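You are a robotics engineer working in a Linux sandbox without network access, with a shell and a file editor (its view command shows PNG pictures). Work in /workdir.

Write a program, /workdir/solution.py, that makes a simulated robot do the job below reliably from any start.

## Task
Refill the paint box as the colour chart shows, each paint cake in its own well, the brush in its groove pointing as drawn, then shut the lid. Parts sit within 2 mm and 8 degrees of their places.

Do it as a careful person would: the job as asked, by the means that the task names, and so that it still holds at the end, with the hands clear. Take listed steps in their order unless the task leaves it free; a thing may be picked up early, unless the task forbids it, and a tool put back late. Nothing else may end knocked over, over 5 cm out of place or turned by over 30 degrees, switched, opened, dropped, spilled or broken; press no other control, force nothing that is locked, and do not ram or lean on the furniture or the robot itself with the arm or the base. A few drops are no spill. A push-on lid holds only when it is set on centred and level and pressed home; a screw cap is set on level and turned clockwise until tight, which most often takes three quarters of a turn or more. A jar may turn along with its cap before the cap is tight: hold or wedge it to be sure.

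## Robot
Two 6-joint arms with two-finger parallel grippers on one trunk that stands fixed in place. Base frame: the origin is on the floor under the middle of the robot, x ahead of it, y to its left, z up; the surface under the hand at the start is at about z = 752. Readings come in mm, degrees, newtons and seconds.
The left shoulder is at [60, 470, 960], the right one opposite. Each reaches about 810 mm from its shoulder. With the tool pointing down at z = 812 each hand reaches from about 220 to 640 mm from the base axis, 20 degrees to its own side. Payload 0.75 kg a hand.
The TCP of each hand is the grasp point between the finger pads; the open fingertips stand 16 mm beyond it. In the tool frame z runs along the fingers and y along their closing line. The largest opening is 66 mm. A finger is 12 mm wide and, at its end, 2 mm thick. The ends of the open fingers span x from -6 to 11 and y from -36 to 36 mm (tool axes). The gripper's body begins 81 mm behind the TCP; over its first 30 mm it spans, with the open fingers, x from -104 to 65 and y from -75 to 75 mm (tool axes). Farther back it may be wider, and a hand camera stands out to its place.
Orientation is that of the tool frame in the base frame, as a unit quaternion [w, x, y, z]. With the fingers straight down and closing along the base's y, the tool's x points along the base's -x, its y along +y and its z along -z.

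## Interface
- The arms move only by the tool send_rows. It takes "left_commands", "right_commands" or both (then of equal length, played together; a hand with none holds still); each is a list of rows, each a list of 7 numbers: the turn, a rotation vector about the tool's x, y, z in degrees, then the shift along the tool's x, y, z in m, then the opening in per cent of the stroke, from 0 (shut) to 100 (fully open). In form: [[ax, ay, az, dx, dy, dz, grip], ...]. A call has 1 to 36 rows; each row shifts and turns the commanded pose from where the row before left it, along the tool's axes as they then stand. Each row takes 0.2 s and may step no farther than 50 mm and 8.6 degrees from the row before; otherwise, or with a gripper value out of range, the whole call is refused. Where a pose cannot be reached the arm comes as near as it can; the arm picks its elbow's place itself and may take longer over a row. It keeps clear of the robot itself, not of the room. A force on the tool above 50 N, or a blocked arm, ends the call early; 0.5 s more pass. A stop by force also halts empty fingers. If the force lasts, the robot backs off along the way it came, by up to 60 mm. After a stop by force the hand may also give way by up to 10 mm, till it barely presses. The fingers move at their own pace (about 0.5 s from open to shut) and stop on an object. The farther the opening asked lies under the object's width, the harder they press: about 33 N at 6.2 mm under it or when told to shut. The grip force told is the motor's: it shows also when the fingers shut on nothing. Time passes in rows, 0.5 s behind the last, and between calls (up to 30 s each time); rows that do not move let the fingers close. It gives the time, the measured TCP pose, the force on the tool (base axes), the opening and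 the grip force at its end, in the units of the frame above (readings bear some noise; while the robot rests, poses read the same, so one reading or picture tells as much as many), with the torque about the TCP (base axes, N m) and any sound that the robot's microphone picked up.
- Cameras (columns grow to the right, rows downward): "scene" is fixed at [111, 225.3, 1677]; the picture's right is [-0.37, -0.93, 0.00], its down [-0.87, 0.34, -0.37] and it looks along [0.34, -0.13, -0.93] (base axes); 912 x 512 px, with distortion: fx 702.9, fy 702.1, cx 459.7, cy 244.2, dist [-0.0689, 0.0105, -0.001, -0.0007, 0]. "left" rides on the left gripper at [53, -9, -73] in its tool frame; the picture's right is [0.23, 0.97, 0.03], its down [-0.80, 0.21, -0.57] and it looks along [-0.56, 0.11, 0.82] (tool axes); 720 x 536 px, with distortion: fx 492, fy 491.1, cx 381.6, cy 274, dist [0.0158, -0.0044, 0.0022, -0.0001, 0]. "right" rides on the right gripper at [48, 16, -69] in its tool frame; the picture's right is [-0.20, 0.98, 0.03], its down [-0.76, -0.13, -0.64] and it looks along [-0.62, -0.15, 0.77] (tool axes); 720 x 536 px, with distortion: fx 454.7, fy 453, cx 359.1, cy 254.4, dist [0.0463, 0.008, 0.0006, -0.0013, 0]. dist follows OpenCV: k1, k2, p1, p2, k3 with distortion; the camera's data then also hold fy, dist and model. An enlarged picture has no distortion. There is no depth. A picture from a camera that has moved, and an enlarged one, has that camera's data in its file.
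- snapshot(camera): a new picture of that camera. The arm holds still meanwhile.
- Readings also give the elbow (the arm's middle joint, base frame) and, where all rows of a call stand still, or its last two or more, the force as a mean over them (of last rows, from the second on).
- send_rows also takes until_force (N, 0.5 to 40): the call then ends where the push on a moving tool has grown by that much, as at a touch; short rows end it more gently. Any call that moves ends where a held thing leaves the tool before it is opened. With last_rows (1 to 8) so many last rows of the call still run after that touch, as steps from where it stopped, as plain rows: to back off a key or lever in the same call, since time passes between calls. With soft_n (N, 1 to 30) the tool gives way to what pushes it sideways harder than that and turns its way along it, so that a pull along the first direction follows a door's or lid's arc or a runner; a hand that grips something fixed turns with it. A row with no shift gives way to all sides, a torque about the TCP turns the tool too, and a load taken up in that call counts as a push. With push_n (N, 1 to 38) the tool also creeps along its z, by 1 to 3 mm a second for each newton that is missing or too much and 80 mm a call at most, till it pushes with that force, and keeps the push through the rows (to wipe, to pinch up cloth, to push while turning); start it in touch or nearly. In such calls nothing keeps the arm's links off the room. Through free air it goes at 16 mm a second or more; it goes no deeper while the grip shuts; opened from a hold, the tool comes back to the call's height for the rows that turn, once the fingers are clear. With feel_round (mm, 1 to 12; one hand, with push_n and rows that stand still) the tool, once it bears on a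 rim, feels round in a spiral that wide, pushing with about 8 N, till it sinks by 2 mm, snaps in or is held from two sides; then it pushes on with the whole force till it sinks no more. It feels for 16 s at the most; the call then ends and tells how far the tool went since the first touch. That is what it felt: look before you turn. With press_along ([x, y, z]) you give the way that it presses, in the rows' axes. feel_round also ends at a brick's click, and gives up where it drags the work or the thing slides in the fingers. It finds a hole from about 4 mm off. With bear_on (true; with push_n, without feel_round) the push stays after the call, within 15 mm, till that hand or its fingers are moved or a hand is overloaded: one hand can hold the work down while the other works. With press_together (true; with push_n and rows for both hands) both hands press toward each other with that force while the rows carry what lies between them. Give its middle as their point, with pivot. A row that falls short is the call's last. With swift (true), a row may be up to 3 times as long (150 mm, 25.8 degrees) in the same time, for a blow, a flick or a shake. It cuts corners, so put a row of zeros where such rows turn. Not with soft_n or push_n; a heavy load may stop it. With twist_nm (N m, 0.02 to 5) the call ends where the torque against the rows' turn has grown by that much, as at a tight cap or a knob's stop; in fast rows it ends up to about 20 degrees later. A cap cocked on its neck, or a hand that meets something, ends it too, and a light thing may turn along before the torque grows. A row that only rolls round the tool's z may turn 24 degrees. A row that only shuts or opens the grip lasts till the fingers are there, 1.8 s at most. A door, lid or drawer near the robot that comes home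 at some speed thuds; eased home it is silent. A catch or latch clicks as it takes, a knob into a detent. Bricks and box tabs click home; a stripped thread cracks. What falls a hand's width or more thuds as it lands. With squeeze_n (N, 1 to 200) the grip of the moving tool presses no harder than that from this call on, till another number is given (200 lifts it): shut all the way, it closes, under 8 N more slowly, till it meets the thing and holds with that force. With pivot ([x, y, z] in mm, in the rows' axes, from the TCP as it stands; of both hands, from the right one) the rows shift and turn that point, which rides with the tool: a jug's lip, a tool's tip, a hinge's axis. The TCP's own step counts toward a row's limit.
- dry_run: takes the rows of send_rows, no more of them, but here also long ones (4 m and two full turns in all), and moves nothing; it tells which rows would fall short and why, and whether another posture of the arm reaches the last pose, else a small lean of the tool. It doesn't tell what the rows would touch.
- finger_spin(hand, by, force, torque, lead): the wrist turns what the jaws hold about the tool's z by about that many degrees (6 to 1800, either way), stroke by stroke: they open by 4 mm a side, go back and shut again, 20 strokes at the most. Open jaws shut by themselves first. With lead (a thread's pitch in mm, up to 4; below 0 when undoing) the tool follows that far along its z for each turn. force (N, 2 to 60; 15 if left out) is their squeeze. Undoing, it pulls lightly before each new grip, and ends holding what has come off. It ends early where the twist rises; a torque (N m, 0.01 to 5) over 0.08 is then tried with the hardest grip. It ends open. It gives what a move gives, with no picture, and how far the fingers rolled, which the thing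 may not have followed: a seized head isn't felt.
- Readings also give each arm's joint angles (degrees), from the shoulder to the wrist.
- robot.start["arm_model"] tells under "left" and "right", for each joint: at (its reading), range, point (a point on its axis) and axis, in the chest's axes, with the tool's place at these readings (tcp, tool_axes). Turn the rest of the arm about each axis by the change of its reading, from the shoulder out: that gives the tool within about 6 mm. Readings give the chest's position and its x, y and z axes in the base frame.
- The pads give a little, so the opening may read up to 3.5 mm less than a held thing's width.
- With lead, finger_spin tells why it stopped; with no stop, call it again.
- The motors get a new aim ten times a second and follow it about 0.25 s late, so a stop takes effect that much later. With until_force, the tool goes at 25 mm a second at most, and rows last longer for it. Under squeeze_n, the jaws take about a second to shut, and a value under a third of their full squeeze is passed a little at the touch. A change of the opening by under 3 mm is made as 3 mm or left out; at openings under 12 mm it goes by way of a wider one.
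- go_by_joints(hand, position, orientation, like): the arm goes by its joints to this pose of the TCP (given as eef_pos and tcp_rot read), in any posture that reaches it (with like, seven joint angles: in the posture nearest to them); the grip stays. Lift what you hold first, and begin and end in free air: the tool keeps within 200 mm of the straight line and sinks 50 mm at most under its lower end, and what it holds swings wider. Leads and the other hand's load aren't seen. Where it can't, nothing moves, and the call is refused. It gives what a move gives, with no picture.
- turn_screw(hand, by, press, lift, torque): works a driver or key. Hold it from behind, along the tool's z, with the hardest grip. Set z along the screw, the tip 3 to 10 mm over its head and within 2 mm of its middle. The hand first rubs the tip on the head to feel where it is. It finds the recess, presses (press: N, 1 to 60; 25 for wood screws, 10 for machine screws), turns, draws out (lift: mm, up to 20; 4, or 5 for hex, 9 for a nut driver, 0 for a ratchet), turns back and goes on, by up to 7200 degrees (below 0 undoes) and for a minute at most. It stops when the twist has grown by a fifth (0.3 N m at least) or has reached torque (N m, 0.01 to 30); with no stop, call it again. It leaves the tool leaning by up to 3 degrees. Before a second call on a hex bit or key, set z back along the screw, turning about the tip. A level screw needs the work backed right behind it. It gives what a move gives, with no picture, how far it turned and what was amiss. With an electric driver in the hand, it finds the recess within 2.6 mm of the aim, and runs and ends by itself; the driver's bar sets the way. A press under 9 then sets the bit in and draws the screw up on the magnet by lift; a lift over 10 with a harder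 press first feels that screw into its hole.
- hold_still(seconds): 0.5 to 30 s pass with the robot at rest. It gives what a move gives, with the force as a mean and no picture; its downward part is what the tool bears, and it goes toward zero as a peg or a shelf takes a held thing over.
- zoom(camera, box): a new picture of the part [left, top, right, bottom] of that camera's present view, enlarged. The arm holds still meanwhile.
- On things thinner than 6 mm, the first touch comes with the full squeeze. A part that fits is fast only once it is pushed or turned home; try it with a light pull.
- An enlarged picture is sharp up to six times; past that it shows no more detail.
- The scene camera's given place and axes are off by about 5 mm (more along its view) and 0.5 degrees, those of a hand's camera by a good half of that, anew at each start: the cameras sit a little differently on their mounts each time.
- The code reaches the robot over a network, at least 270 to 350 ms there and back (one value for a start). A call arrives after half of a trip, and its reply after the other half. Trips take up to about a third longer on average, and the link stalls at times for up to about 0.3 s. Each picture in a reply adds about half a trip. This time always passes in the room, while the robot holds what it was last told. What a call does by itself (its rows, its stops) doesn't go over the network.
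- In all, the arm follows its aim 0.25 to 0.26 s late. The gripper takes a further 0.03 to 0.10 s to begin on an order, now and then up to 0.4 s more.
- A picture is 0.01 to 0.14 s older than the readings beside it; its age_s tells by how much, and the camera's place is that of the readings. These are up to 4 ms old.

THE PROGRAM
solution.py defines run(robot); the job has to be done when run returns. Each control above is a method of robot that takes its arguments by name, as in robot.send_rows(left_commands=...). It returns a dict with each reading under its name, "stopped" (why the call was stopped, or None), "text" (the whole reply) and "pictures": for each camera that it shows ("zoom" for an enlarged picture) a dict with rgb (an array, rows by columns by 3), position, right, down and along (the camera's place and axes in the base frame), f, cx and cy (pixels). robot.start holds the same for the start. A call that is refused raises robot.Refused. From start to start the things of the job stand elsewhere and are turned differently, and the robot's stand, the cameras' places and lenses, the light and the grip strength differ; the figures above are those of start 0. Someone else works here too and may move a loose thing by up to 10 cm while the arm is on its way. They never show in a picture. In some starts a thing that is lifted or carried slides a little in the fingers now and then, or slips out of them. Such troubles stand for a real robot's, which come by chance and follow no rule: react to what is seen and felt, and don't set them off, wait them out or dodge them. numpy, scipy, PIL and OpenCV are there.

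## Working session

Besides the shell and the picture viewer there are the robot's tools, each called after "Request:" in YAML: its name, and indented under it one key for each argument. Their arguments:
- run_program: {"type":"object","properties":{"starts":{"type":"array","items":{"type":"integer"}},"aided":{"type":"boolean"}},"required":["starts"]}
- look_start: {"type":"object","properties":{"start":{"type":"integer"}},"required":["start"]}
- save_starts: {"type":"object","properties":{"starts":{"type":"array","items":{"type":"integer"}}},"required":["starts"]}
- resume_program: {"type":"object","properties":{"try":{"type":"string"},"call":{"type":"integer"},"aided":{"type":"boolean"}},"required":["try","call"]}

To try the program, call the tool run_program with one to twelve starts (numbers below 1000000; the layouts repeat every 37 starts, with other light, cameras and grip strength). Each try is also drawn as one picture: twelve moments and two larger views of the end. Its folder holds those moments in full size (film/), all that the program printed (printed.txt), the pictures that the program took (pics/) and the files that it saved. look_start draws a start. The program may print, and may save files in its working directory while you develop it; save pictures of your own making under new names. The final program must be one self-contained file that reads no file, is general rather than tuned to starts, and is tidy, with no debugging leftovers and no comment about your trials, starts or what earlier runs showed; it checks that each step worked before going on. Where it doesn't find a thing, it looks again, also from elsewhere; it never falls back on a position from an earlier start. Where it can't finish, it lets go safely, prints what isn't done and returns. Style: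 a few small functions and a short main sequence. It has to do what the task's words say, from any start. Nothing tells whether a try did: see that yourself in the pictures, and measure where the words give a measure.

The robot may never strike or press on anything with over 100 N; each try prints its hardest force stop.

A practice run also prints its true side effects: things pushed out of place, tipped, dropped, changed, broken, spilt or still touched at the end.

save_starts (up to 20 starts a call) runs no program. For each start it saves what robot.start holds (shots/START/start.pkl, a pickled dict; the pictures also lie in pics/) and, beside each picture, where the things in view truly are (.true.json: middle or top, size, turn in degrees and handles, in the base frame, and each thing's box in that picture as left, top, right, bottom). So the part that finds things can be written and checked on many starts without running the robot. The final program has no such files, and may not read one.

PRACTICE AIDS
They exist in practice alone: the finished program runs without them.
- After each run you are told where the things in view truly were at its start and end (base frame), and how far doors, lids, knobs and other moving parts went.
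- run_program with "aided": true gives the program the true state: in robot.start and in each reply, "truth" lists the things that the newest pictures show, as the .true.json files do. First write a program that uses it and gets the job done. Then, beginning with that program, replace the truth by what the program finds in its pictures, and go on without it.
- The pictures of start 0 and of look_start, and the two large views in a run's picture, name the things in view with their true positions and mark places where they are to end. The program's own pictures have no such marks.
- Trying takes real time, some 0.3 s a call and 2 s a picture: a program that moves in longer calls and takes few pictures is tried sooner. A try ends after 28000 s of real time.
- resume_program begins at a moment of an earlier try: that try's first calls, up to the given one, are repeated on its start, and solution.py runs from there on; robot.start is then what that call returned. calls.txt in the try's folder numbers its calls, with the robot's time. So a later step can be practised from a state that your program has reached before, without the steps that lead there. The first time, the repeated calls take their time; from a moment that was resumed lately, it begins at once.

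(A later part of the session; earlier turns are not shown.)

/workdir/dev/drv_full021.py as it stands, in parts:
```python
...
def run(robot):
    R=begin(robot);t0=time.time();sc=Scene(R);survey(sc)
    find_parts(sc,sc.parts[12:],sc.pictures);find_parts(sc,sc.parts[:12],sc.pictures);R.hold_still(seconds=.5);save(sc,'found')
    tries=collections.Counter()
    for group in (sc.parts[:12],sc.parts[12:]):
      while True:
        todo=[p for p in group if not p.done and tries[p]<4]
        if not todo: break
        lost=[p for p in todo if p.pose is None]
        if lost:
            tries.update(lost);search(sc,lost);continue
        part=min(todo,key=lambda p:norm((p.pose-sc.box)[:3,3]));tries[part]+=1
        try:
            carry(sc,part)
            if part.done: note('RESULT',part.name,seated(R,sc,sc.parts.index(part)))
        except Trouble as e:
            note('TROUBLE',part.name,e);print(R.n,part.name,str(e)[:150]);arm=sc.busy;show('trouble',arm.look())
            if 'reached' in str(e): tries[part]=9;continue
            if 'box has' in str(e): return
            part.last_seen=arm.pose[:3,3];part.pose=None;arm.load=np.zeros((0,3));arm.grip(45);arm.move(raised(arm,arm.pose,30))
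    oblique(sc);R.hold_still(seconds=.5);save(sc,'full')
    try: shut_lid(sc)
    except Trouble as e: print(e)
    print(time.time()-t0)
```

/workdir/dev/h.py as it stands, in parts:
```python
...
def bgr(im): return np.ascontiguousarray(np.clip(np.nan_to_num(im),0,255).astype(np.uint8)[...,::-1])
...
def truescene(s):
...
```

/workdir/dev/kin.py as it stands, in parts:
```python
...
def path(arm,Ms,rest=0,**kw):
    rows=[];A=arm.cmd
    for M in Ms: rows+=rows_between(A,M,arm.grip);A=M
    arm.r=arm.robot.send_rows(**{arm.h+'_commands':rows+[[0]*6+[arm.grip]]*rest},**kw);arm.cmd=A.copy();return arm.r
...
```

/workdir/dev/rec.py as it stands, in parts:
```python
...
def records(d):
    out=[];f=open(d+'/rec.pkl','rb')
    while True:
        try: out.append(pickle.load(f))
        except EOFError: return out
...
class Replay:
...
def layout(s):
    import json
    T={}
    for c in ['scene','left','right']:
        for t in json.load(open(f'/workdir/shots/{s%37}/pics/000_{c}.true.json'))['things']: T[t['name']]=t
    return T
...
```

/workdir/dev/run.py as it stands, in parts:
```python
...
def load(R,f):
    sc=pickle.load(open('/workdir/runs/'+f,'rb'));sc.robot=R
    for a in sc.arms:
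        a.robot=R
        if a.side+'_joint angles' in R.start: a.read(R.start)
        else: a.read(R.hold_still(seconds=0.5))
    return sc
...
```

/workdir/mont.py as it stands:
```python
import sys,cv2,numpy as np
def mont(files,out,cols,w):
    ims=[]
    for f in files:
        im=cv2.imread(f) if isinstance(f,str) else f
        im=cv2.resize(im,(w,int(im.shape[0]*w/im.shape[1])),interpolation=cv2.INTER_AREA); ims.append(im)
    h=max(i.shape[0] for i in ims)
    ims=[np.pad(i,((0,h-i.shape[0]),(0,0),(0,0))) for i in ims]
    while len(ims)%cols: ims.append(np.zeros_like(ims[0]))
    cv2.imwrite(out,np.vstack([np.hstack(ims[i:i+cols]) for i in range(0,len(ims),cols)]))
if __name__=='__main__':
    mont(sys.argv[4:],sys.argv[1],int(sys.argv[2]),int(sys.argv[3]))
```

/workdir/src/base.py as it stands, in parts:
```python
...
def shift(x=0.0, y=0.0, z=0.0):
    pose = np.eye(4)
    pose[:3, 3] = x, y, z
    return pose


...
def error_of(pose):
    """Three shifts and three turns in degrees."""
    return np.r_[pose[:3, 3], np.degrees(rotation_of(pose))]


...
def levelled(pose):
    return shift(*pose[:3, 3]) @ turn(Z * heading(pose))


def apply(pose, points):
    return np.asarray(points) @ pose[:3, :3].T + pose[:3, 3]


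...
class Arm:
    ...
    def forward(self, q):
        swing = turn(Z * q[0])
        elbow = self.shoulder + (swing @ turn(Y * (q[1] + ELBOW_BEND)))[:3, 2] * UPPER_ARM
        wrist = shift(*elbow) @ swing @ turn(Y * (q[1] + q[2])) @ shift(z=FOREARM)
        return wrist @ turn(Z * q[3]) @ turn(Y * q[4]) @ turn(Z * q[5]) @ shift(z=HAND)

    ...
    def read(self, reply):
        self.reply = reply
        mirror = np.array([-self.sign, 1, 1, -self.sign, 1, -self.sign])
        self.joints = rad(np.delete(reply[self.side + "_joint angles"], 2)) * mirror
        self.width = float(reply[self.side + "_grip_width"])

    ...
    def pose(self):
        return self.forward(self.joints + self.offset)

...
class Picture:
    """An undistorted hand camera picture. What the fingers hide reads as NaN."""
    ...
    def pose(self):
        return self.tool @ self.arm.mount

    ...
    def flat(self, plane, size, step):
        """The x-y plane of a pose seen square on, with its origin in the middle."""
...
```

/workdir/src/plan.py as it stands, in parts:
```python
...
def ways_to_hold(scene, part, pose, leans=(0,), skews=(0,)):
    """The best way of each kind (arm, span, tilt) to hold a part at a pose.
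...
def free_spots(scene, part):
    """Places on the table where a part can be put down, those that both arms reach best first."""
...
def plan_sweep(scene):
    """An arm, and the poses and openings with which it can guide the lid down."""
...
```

View /workdir/v/a1.png

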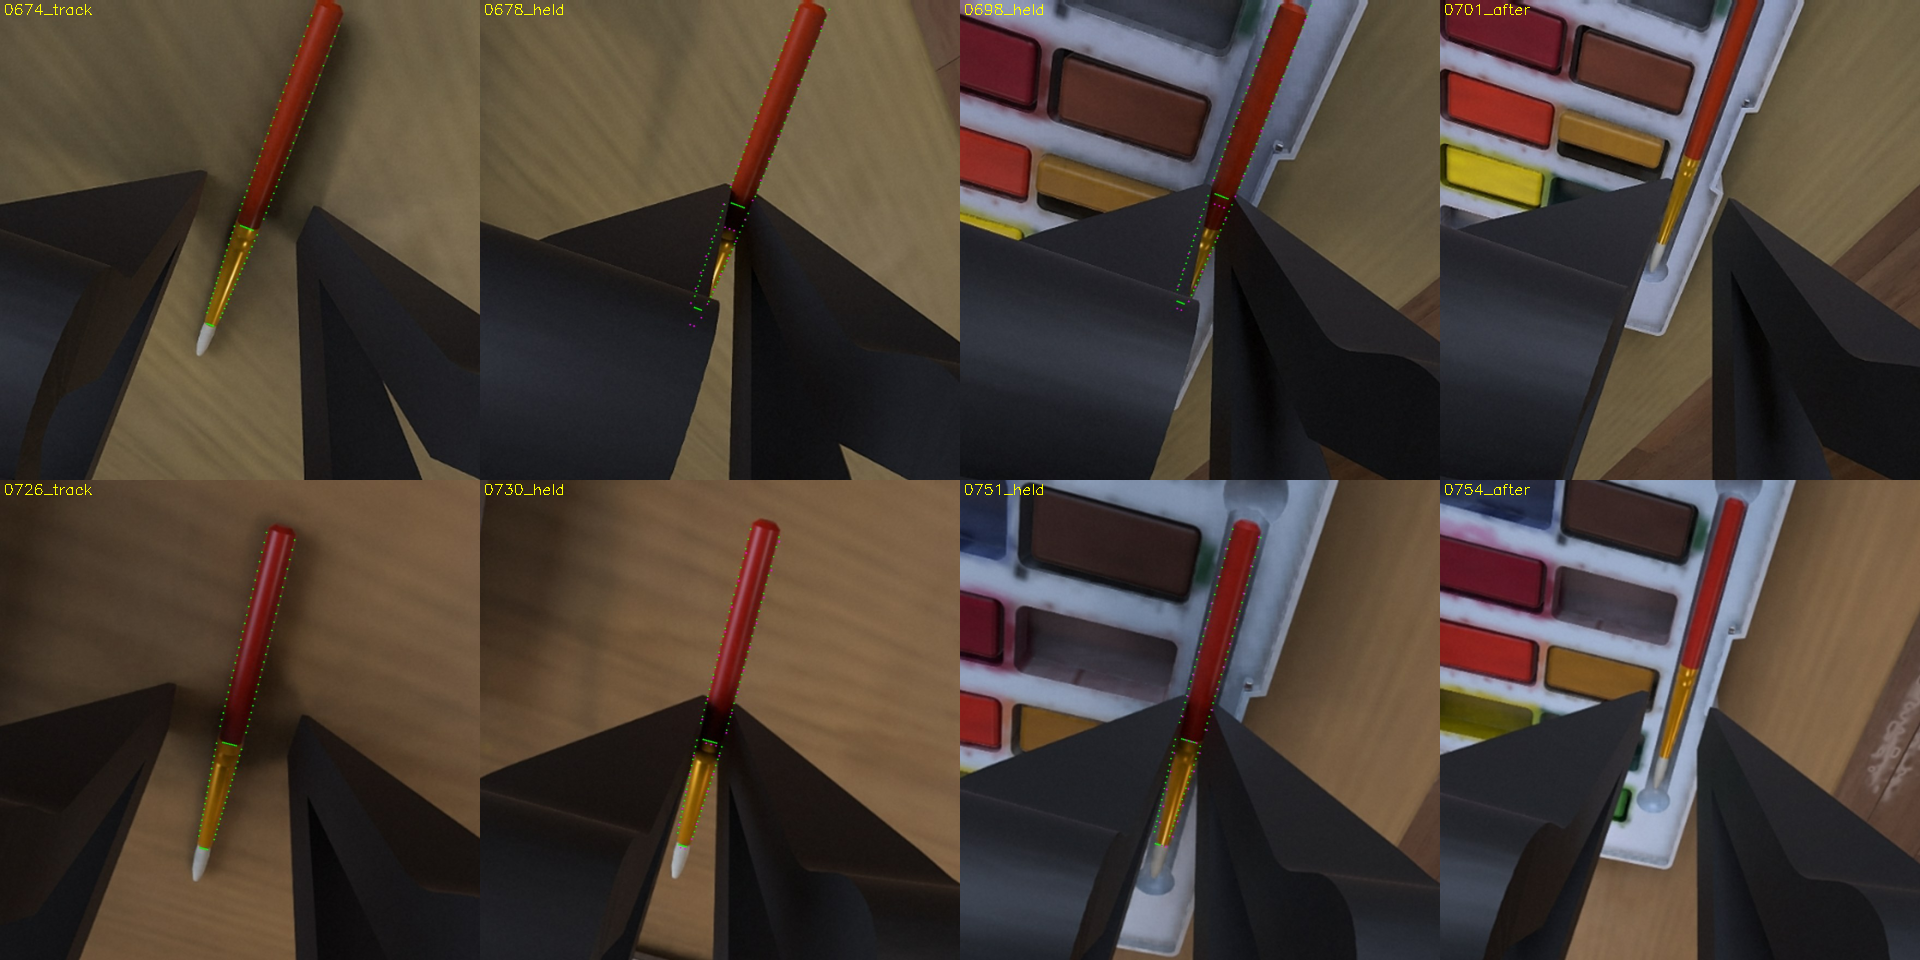

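View /workdir/v/a2.png

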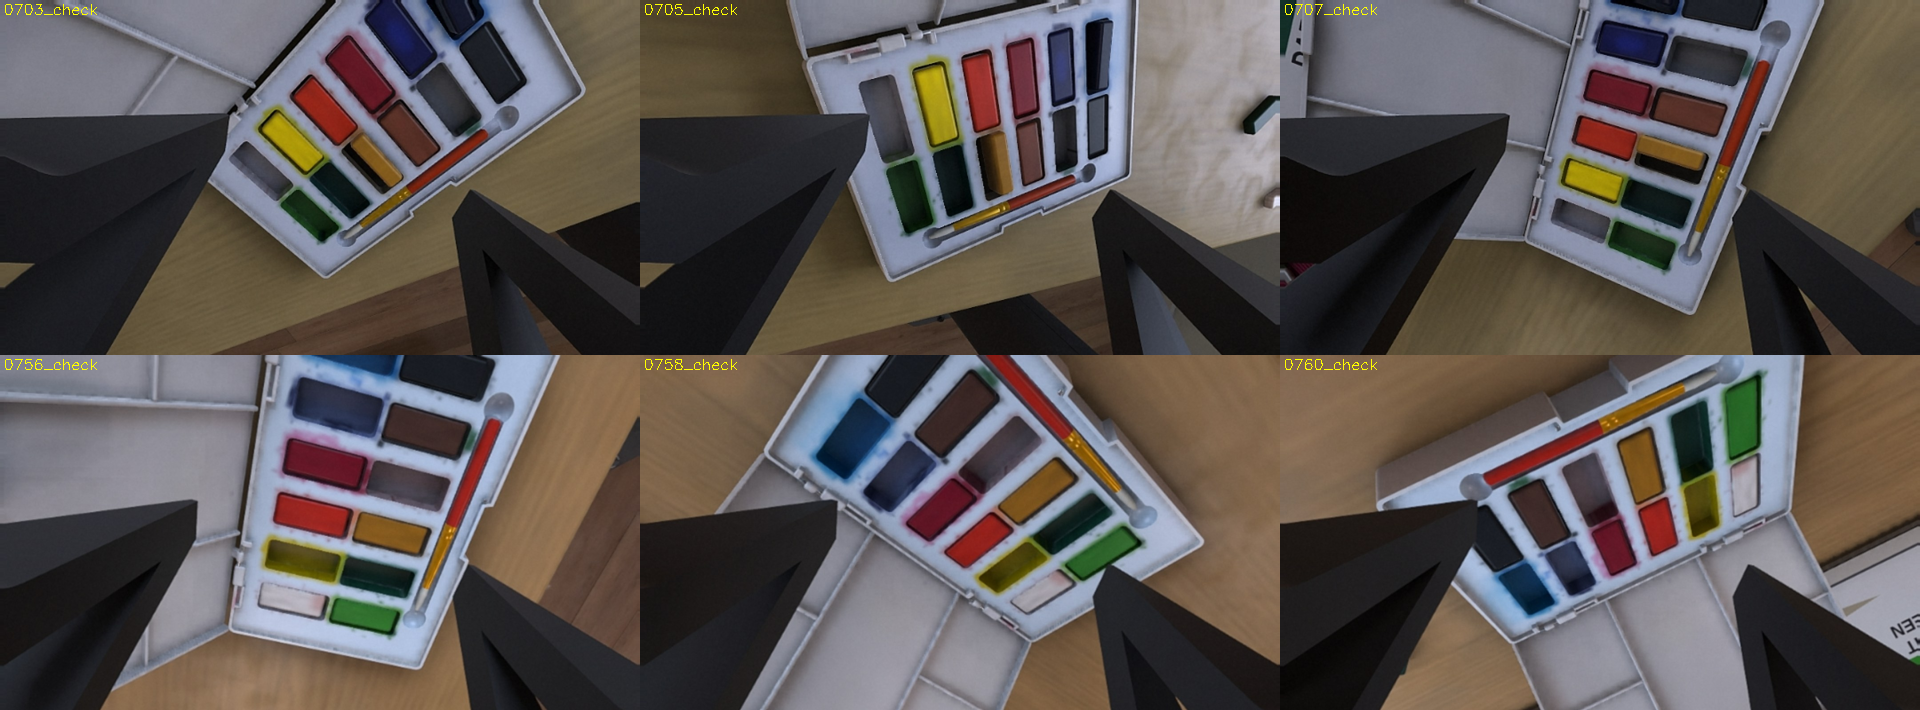

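```bash
cd /workdir; cat > t30.py <<'E'
import sys;sys.path[:0]=['dev']
from h import *
for s,a in((5,711),(29,695)):
  R=rec.records(f'runs/021_start{s}')
  for i in range(a,len(R)):
    n,k,r=R[i]
    print(i,n[:4],len(k.get('left_commands',[])),r.get('left_eef_pos'),r.get('left_ft_force'),r.get('left_grip_width'),r.get('heard'),[(t['name'][:7],t['centre'],t.get('tilt',t.get('turned_to',t.get('angle')))) for t in r.get('truth',[]) if t['name'][:10] in('paint box ','watercolou')])
  sc=pickle.load(open(f'runs/021_start{s}/scene_full.pkl','rb'))
  cost,arm,poses,op=plan_sweep(sc)
  print(cost,[ (apply(inv(sc.box)@p,FINGERTIP),round(o,1)) for p,o in list(zip(poses,op))[::7]],(inv(sc.box)@poses[0])[:3,:3])
E
OMP_NUM_THREADS=1 python t30.py | cut -c1-330; grep -A4 SWEEP runs/021_start{5,29,0,3}/log.txt | grep -v box; ls runs/021_start5/pics/*.png | sort -t/ -k4 -n | tail -12 | tr '\n' ' '
```

```text
711 send 8 [459.0, 175.3, 925.3] [5.8, -3.1, -2.2] 65.8 None [('waterco', [533.0, 168.0, 760.0], 0), ('paint b', [609.0, 169.0, 808.0], None)]
712 snap 0 None None None None [('waterco', [533.0, 168.0, 760.0], 0), ('paint b', [609.0, 169.0, 808.0], None)]
713 send 15 [621.9, 177.4, 896.4] [-12.8, 5.9, -1.8] 44.9 None [('waterco', [533.0, 168.0, 760.0], 0), ('paint b', [609.0, 169.0, 808.0], None)]
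714 send 6 [622.3, 177.3, 852.4] [1.0, 0.6, 2.9] 44.9 None [('waterco', [533.0, 168.0, 760.0], 0), ('paint b', [609.0, 169.0, 808.0], None)]
715 send 30 [503.6, 174.0, 815.4] [0.6, -0.1, 2.2] 34.5 None [('waterco', [542.0, 167.0, 760.0], 0), ('paint b', [539.0, 167.0, 776.0], None)]
716 send 7 [495.5, 173.2, 840.4] [6.6, -3.7, -3.7] 34.5 None [('waterco', [542.0, 167.0, 760.0], 0), ('paint b', [539.0, 167.0, 776.0], None)]
717 send 20 [496.9, 168.5, 821.9] [-7.8, 5.9, 2.1] 0.0 None [('waterco', [542.0, 167.0, 760.0], 0), ('paint b', [539.0, 167.0, 776.0], None)]
718 send 30 [497.8, 168.2, 794.9] [-0.9, 0.2, 2.7] 0.0 None [('waterco', [542.0, 167.0, 760.0], 0), ('paint b', [539.0, 167.0, 776.0], None)]
719 go_b 0 [497.5, 168.3, 795.3] [-5.0, 4.5, 0.6] 0.0 None [('waterco', [542.0, 167.0, 760.0], 0), ('paint b', [539.0, 167.0, 776.0], None)]
720 send 26 [498.0, 167.9, 791.2] [0.0, -1.0, 2.8] 0.0 click [('waterco', [543.0, 167.0, 760.0], 0), ('paint b', [540.0, 167.0, 774.0], None)]
721 go_b 0 [497.9, 168.0, 791.2] [-2.6, 1.8, 0.8] 0.0 None [('waterco', [543.0, 167.0, 760.0], 0), ('paint b', [540.0, 167.0, 774.0], None)]
722 send 7 [498.0, 167.8, 852.2] [1.9, -1.3, -3.3] 0.0 None [('waterco', [543.0, 167.0, 760.0], 0), ('paint b', [540.0, 167.0, 774.0], None)]
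0.46699863994978047 [(array([ 0.00, 89.79, 69.76]), np.float64(25.0)), (array([ 0.00, 58.75, 86.63]), np.float64(16.1)), (array([ 0.00, 20.39, 86.92]), np.float64(15.5)), (array([  0.00, -10.87,  68.51]), np.float64(20.6)), (array([  0.00, -28.57,  38.46]), np.float64(31.4))] [[ 0.98 -0.00  0.19]
 [-0.05 -0.97  0.25]
 [ 0.18 -0.26 -0.95]]
695 send 8 [466.6, 247.0, 925.0] [-1.5, 1.7, -2.9] 65.9 None [('waterco', [426.0, 271.0, 752.0], 0), ('paint b', [411.0, 344.0, 799.0], None)]
696 snap 0 None None None None [('waterco', [426.0, 271.0, 752.0], 0), ('paint b', [411.0, 344.0, 799.0], None)]
697 send 31 [411.0, 361.0, 889.9] [6.7, -2.1, -0.8] 38.5 None [('waterco', [426.0, 271.0, 752.0], 0), ('paint b', [411.0, 344.0, 799.0], None)]
698 send 6 [412.3, 361.6, 845.2] [1.6, -0.1, 2.5] 38.5 None [('waterco', [426.0, 271.0, 752.0], 0), ('paint b', [411.0, 344.0, 799.0], None)]
699 send 30 [432.4, 253.6, 802.1] [0.6, -1.5, 2.6] 53.8 None [('waterco', [426.0, 275.0, 752.0], 0), ('paint b', [426.0, 273.0, 768.0], None)]
700 send 7 [433.2, 244.9, 825.8] [0.2, 1.0, -4.1] 53.8 None [('waterco', [426.0, 275.0, 752.0], 0), ('paint b', [426.0, 273.0, 768.0], None)]
701 send 7 [438.0, 232.5, 812.7] [-4.9, 3.1, 1.5] 0.0 None [('waterco', [426.0, 275.0, 752.0], 0), ('paint b', [426.0, 273.0, 768.0], None)]
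702 send 30 [437.2, 232.2, 787.0] [-1.9, 0.9, 2.5] 0.0 None [('waterco', [426.0, 275.0, 752.0], 0), ('paint b', [426.0, 273.0, 768.0], None)]
703 go_b 0 [437.2, 232.2, 787.3] [-2.6, 1.7, 2.1] 0.0 None [('waterco', [426.0, 275.0, 752.0], 0), ('paint b', [426.0, 273.0, 768.0], None)]
704 send 27 [436.8, 232.6, 783.4] [-0.1, 0.1, 4.3] 0.0 click [('waterco', [425.0, 280.0, 752.0], 0), ('paint b', [425.0, 277.0, 766.0], None)]
705 go_b 0 [436.8, 232.6, 783.5] [1.5, -0.9, 2.1] 0.0 None [('waterco', [425.0, 280.0, 752.0], 0), ('paint b', [425.0, 277.0, 766.0], None)]
706 send 7 [435.1, 233.0, 841.9] [-0.3, 0.3, -3.8] 0.0 None [('waterco', [425.0, 280.0, 752.0], 0), ('paint b', [425.0, 277.0, 766.0], None)]
0.04000000000000001 [(array([ 0.00, 89.37, 69.94]), np.float64(18.2)), (array([ 0.00, 56.23, 85.38]), np.float64(15.0)), (array([ 0.00, 19.87, 83.21]), np.float64(18.3)), (array([ 0.00, -9.27, 63.93]), np.float64(26.0)), (array([ -0.00, -21.29,  33.03]), np.float64(47.0))] [[-1.00  0.00  0.00]
 [ 0.00  1.00 -0.00]
 [-0.00 -0.00 -1.00]]
runs/021_start5/log.txt:712 SWEEP 0.42
runs/021_start5/log.txt-716 PRESS 0.00
runs/021_start5/log.txt-718   pressed 10 None [1.00 -0.25 3.13]
runs/021_start5/log.txt-720   pressed 20 click [0.90 -0.18 -0.57]
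--
runs/021_start29/log.txt:696 SWEEP 0.04
runs/021_start29/log.txt-700 PRESS 0.00
runs/021_start29/log.txt-702   pressed 10 None [0.24 -1.60 4.05]
runs/021_start29/log.txt-704   pressed 20 click [-0.09 -1.06 0.55]
--
runs/021_start0/log.txt:765 SWEEP 0.04
runs/021_start0/log.txt-769 PRESS 0.00
runs/021_start0/log.txt-771   pressed 10 click [-0.52 0.64 1.66]
--
runs/021_start3/log.txt:565 SWEEP 0.04
runs/021_start3/log.txt-567    re-anchor [0.01 0.47 -1.22 -0.10 0.94 0.13]
runs/021_start3/log.txt-570 PRESS 0.00
runs/021_start3/log.txt-572   pressed 10 None [0.61 0.57 3.94]
runs/021_start3/log.txt-574   pressed 20 click [1.41 -1.29 0.46]
runs/021_start5/pics/730_left.png runs/021_start5/pics/734_left.png runs/021_start5/pics/736_left.png runs/021_start5/pics/738_left.png runs/021_start5/pics/746_left.png runs/021_start5/pics/754_left.png runs/021_start5/pics/757_left.png runs/021_start5/pics/759_left.png runs/021_start5/pics/761_left.png runs/021_start5/pics/763_left.png runs/021_start5/pics/765_left.png runs/021_start5/pics/768_left.png 
```

```bash
cd /workdir; cat > t30.py <<'E'
import sys,glob;sys.path[:0]=['dev']
import rec
for d in sorted(glob.glob('runs/0*')):
    try: R=rec.records(d)
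    except Exception: continue
    H=[(i,r['heard']) for i,(n,k,r) in enumerate(R) if not isinstance(r,str) and r.get('heard')]
    if H: print(d,H)
    if H and d<'runs/021':
      for i,(n,k,r) in enumerate(R):
        if n=='send_rows' and i>H[-1][0]-28: print('  ',i,r['left_eef_pos'],r['left_grip_width'],[(t['centre'],) for t in r.get('truth',[]) if t['name'][:10] in('paint box ','watercolou')])
E
python t30.py | cut -c1-140 | tail -60
```

```text
runs/020_start34 [(19, 'click')]
   1 [456.0, 311.2, 897.4] 40.0 [([363.0, 312.0, 761.0],), ([436.0, 311.0, 808.0],)]
   2 [455.2, 309.5, 853.8] 40.0 [([363.0, 312.0, 761.0],), ([436.0, 311.0, 808.0],)]
   3 [381.0, 312.5, 865.5] 19.3 [([363.0, 312.0, 761.0],), ([398.0, 311.0, 816.0],)]
   6 [352.7, 311.7, 843.2] 26.6 [([363.0, 311.0, 761.0],), ([376.0, 311.0, 805.0],)]
   9 [344.2, 311.2, 823.5] 40.5 [([363.0, 311.0, 761.0],), ([361.0, 312.0, 777.0],)]
   12 [348.9, 312.0, 805.0] 64.5 [([363.0, 311.0, 761.0],), ([361.0, 312.0, 777.0],)]
   15 [340.7, 313.5, 820.8] 64.5 [([363.0, 311.0, 761.0],), ([361.0, 312.0, 777.0],)]
   18 [329.7, 314.3, 819.2] 13.9 [([363.0, 311.0, 761.0],), ([361.0, 312.0, 777.0],)]
   19 [329.2, 316.2, 791.3] 13.8 [([364.0, 311.0, 761.0],), ([361.0, 311.0, 775.0],)]
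   23 [329.4, 315.1, 791.3] 13.8 [([364.0, 311.0, 761.0],), ([361.0, 311.0, 775.0],)]
   27 [329.5, 314.9, 791.4] 13.9 [([364.0, 310.0, 761.0],), ([362.0, 310.0, 775.0],)]
   31 [329.8, 314.7, 791.4] 14.1 [([364.0, 310.0, 761.0],), ([362.0, 310.0, 775.0],)]
   35 [311.7, 315.8, 903.0] 65.5 [([364.0, 310.0, 761.0],), ([362.0, 310.0, 775.0],)]
runs/021_start0 [(771, 'click')]
runs/021_start29 [(704, 'click')]
runs/021_start3 [(574, 'click')]
runs/021_start5 [(720, 'click')]
```

```bash
cd /workdir; cat > dev/events.py <<'E'
import sys,glob;sys.path[:0]=['/workdir/dev']
import rec,numpy as np
from numpy.linalg import norm
def events(d):
    last={};out=[]
    for i,(n,k,r) in enumerate(rec.records(d)):
        if isinstance(r,str): continue
        if 'left_eef_pos' in r: mv=r
        if r.get('stopped') and 'as was asked' not in r['stopped']: out.append(f"{i} STOP {r['stopped'][:150]}")
        if r.get('heard') and r['heard']!='click': out.append(f"{i} heard {r['heard']}")
        for t in r.get('truth',[]):
            c=np.array(t['centre']);dist=min(norm(c-mv[s+'_eef_pos']) for s in('left','right'))
            o=last.get(t['name']);last[t['name']]=(i,c,dist)
            if o and 'lid' not in t['name'] and norm(o[1]-c)>15 and dist>22 and o[2]>22: out.append(f"{o[0]}->{i} {t['name']} {o[1].astype(int)} {c.astype(int)} tilt {t.get('tilt')} hand dist old {min(norm(o[1]-mv[s+'_eef_pos']) for s in('left','right')):.0f}")
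    return out
if __name__=='__main__':
  for d in sys.argv[1:]:
    try:
        for e in events(d): print(d[5:],e)
    except FileNotFoundError: pass
E
python dev/events.py runs/0* | cut -c1-190
```

```text
014_start1 55->56 light brown paint cake [465  -6 746] [472 -25 746] tilt 0 hand dist old 64
014_start1 56->57 light brown paint cake [472 -25 746] [483 -54 746] tilt 0 hand dist old 71
014_start34 55->56 watercolour paint box [363 312 761] [340 407 761] tilt 0 hand dist old 195
021_start0 97->98 dark brown paint cake [397  37 755] [376 -35 755] tilt 0 hand dist old 64
021_start5 113->114 light brown paint cake [552 -55 755] [552 -54 795] tilt 1 hand dist old 62
021_start5 115->116 light brown paint cake [552 -54 795] [418  19 781] tilt 1 hand dist old 170
021_start5 117->118 light brown paint cake [419  19 780] [423  21 755] tilt 0 hand dist old 28
021_start8 198->199 dark brown paint cake [449 187 872] [448 188 769] tilt 2 hand dist old 82
021_start8 352->353 dark green paint cake [325   2 747] [339  70 747] tilt 0 hand dist old 30
021_start8 418->419 white paint cake [447 117 874] [446 117 773] tilt 0 hand dist old 81
021_start8 534->535 watercolour paint box [443 173 753] [359 138 753] tilt 0 hand dist old 327
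021_start8 534->535 white paint cake [445 118 755] [359  83 755] tilt 0 hand dist old 362
021_start8 534->535 dark green paint cake [467 150 755] [383 114 755] tilt 0 hand dist old 338
021_start8 534->535 yellow paint cake [436 136 755] [352 102 755] tilt 0 hand dist old 350
021_start8 534->535 ochre paint cake [459 168 755] [376 133 755] tilt 0 hand dist old 327
021_start8 534->535 scarlet paint cake [428 156 755] [345 122 755] tilt 0 hand dist old 338
021_start8 534->535 dark brown paint cake [450 187 755] [368 152 755] tilt 0 hand dist old 316
021_start8 534->535 black paint cake [434 226 755] [353 192 755] tilt 0 hand dist old 296
021_start8 534->535 dark blue paint cake [404 213 755] [322 180 755] tilt 0 hand dist old 308
021_start8 534->535 pocket paintbrush [500 284 746] [403 261 746] tilt 1 hand dist old 278
021_start8 523->535 colour chart [624 133 879] [527  85 880] tilt 0 hand dist old 311
021_start8 539 STOP stopped in row 9 (left hand): the force on the tool passed its limit at 50 N (the readings are from after the stop); the commanded pose is now the mea
021_start8 538->539 colour chart [527  85 880] [608  79 881] tilt 1 hand dist old 202
022_start0 46->47 black paint cake [394 -83 755] [ 429 -150  755] tilt 0 hand dist old 63
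```

```bash
cd /workdir; python - <<'E'
import json,glob,collections
c=collections.Counter()
for d in glob.glob('shots/*'):
    T={}
    for f in glob.glob(d+'/pics/*.true.json'):
        for t in json.load(open(f))['things']: T[t['name']]=t
    t=T.get('paint box lid')
    if t: c[str({k:v for k,v in t.items() if 'turn' in k or 'open' in k or 'angle' in k or 'joint' in k})]+=1
print(c)
E
cat t27.py; cat > t33.py <<'E'
import sys;sys.path[:0]=['dev']
from h import *
def report(sc,p,tag):
    takes=ways_to_hold(sc,p,p.pose,skews=(0,-14,14,-28,28));puts=ways_to_hold(sc,p,sc.box@p.seat,leans=(0,-4,4,-8,8))
    f=lambda W:[(k[0].side[0],k[1],int(round(np.degrees(k[2]))),round(float(w.cost),1)) for k,w in W.items() if w.cost<np.inf]
    print(tag,p.name,p.pose[:3,3],'in chart',error_of(inv(levelled(sc.chart))@p.pose)[[0,1,5]],'in box',error_of(inv(sc.box)@p.pose)[[0,1,5]],'\n takes',f(takes),'\n puts',f(puts),len(free_spots(sc,p)))
for s,i in((3,1),(5,10)):
    sc=pickle.load(open(f'runs/021_start{s}/scene_full.pkl','rb'));report(sc,sc.parts[i],s)
sc=truescene(31);report(sc,sc.parts[12],31)
sc=truescene(20)
for p in sc.parts:
    if p.pose is not None and min(w.cost for w in ways_to_hold(sc,p,p.pose,skews=(0,-14,14,-28,28)).values())==np.inf: report(sc,p,20)
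E
OMP_NUM_THREADS=1 python t33.py
```

```text
Counter({"{'shut_open': [0.0, 122.0]}": 43})
import sys;sys.path.insert(0,'dev')
from h import *
for s in map(int,sys.argv[1:]):
    try: sc=truescene(s)
    except KeyError as e: print(s,e);continue
    t0=time.time();txt=[]
    for p in sorted(sc.loose(),key=lambda p:(p is sc.parts[-1],-p.pose[1,3])):
        c,a,b,d=plan_carry(sc,p);p.done=True
        txt.append('%.1f%s%s%s'%(c,a.arm.side[0] if d else a.arm.side[0].upper(),'w'*int(8<a.span<20),'b'*(p is sc.parts[-1])))
    print(s,' '.join(txt),'%.0fs'%(time.time()-t0),flush=True)
3 paint cake 2 [ 469.02 -182.19  748.24] in chart [247.67 -59.78  67.97] in box [278.02 140.07  72.30] 
 takes [] 
 puts [('l', 90, -40, 1.8), ('l', 90, -32, 1.1), ('l', 90, -22, 0.5), ('l', 90, -11, 0.1), ('l', 90, 0, 0.0), ('l', 90, 11, 0.1), ('l', 90, 22, 0.5), ('l', 90, 32, 1.1)] 34
5 paint cake 11 [776.34 398.73 755.12] in chart [-335.65  -13.92 -179.92] in box [-229.88  243.62  164.34] 
 takes [] 
 puts [('l', 0, -40, 4.4), ('l', 0, -32, 3.4), ('l', 0, -22, 2.3), ('l', 0, -11, 1.3), ('l', 0, 0, 0.7), ('l', 0, 11, 0.4), ('l', 0, 22, 0.6), ('l', 0, 32, 1.2), ('l', 90, -40, 1.8), ('l', 90, -32, 1.1), ('l', 90, -22, 0.5), ('l', 90, -11, 0.1), ('l', 90, 0, 0.0), ('l', 90, 11, 0.1), ('l', 90, 22, 0.5), ('l', 90, 32, 1.1)] 30
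31 the brush [471.00 375.00 760.71] in chart [-180.48 -197.88  -92.00] in box [  -0.26  105.51 -174.00] 
 takes [] 
 puts [('l', 0, -32, 1.5), ('l', 0, -22, 0.9), ('l', 0, -11, 0.5), ('l', 0, 0, 0.0), ('l', 0, 11, 0.1), ('l', 0, 22, 0.5), ('l', 0, 32, 1.1), ('l', 180, -40, 2.1), ('l', 180, -32, 1.1), ('l', 180, -22, 0.5), ('l', 180, -11, 0.1), ('l', 180, 0, 0.0), ('l', 180, 11, 0.1), ('l', 180, 22, 0.5), ('l', 180, 32, 6.2)] 6
20 paint cake 8 [530.00 147.00 749.70] in chart [ 109.04 -117.89  -82.00] in box [ 93.68  95.12 -85.00] 
 takes [] 
 puts [('l', 0, -40, 4.4), ('l', 0, -32, 3.4), ('l', 0, -22, 2.3), ('l', 0, -11, 1.3), ('l', 0, 0, 0.7), ('l', 0, 11, 0.4), ('l', 0, 22, 0.6), ('l', 0, 32, 1.2), ('l', 90, -40, 1.8), ('l', 90, -32, 1.1), ('l', 90, -22, 0.5), ('l', 90, -11, 0.1), ('l', 90, 0, 0.0), ('l', 90, 11, 0.1), ('l', 90, 22, 0.5), ('l', 90, 32, 1.1)] 19
```

```bash
cd /workdir; cat > t34.py <<'E'
import sys;sys.path[:0]=['dev']
from h import *
D=collections.defaultdict(list)
for s in range(37):
    try: sc=truescene(s)
    except KeyError: continue
    g=inv(levelled(sc.chart))
    for n,t in rec.layout(s).items():
        if 'cake' in n or 'paint' in n or 'centre' not in t: continue
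        D[n].append(np.r_[apply(g,t['centre'])[:2],t['size']])
for n,v in sorted(D.items(),key=lambda kv:np.min(kv[1],0)[1])[:16]: v=np.array(v);print(n,len(v),v[:,:2].min(0).astype(int),v[:,:2].max(0).astype(int),v[:,2:].max(0).astype(int))
print([round(float((rec.layout(s)['paint box lid']['centre'][2]-rec.layout(s)['watercolour paint box']['centre'][2]))) for s in range(37) if {'paint box lid','watercolour paint box'}<=set(rec.layout(s))])
class Rb: start=pickle.load(open('/workdir/shots/0/start.pkl','rb'))
a=Arm(Rb,'left');E=[]
for n,k,r in rec.records('runs/021_start0'):
    if 'left_commands' in k: a.read(r);E.append(a.forward(a.joints)[:3,3]-r['left_eef_pos'])
print(np.mean(E,0),np.std(E,0))
E
OMP_NUM_THREADS=1 python t34.py
```

```text
colour chart 34 [0 0] [0 0] [420 173 265]
flowered water mug 1 [285 161] [285 161] [133  94  98]
[45, 49, 49, 46, 46, 48, 48, 48, 47, 48, 46, 50, 44, 44, 46, 44, 47, 50, 44, 48, 46, 49, 50, 44, 45, 47, 45, 44, 45, 47, 45, 47, 47, 49, 47, 47, 44]
[-0.02  0.01 -0.06] [0.28 0.25 0.32]
```

```bash
cd /workdir; cat > t35.py <<'E'
import sys;sys.path[:0]=['dev']
from h import *
ims=[]
for s in (3,5,8,29):
    R=rec.Replay(f'runs/021_start{s}');sc=pickle.load(open(f'runs/021_start{s}/scene_found.pkl','rb'));F=[]
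    for i in range(30):
        r=R.snapshot();c,d=list(r['pictures'].items())[0];a=sc.arms[c=='right'];a.width=66;a.load=np.zeros((0,3));p=Picture(a,d)
        F.append(p.flat(shift(z=sc.table-sc.chart[2,3])@levelled(sc.chart)@shift(0,-80),(1200,560),1.25))
    im=bgr(np.nanmedian(F,axis=0)[::-1])
    for y in range(-300,151,50): v=int(224-(y+80)/1.25);cv2.line(im,(0,v),(30,v),(0,255,0));cv2.line(im,(930,v),(960,v),(0,255,0));cv2.putText(im,str(y),(32,v+4),0,.4,(0,255,0))
    for x in range(-500,501,100): cv2.putText(im,'|'+str(x),(int(478+x/1.25),440),0,.4,(0,255,0))
    ims.append(im)
mont(ims,'v/a1.png',2,960)
E
OMP_NUM_THREADS=1 python t35.py
```

```text
(no output)
```

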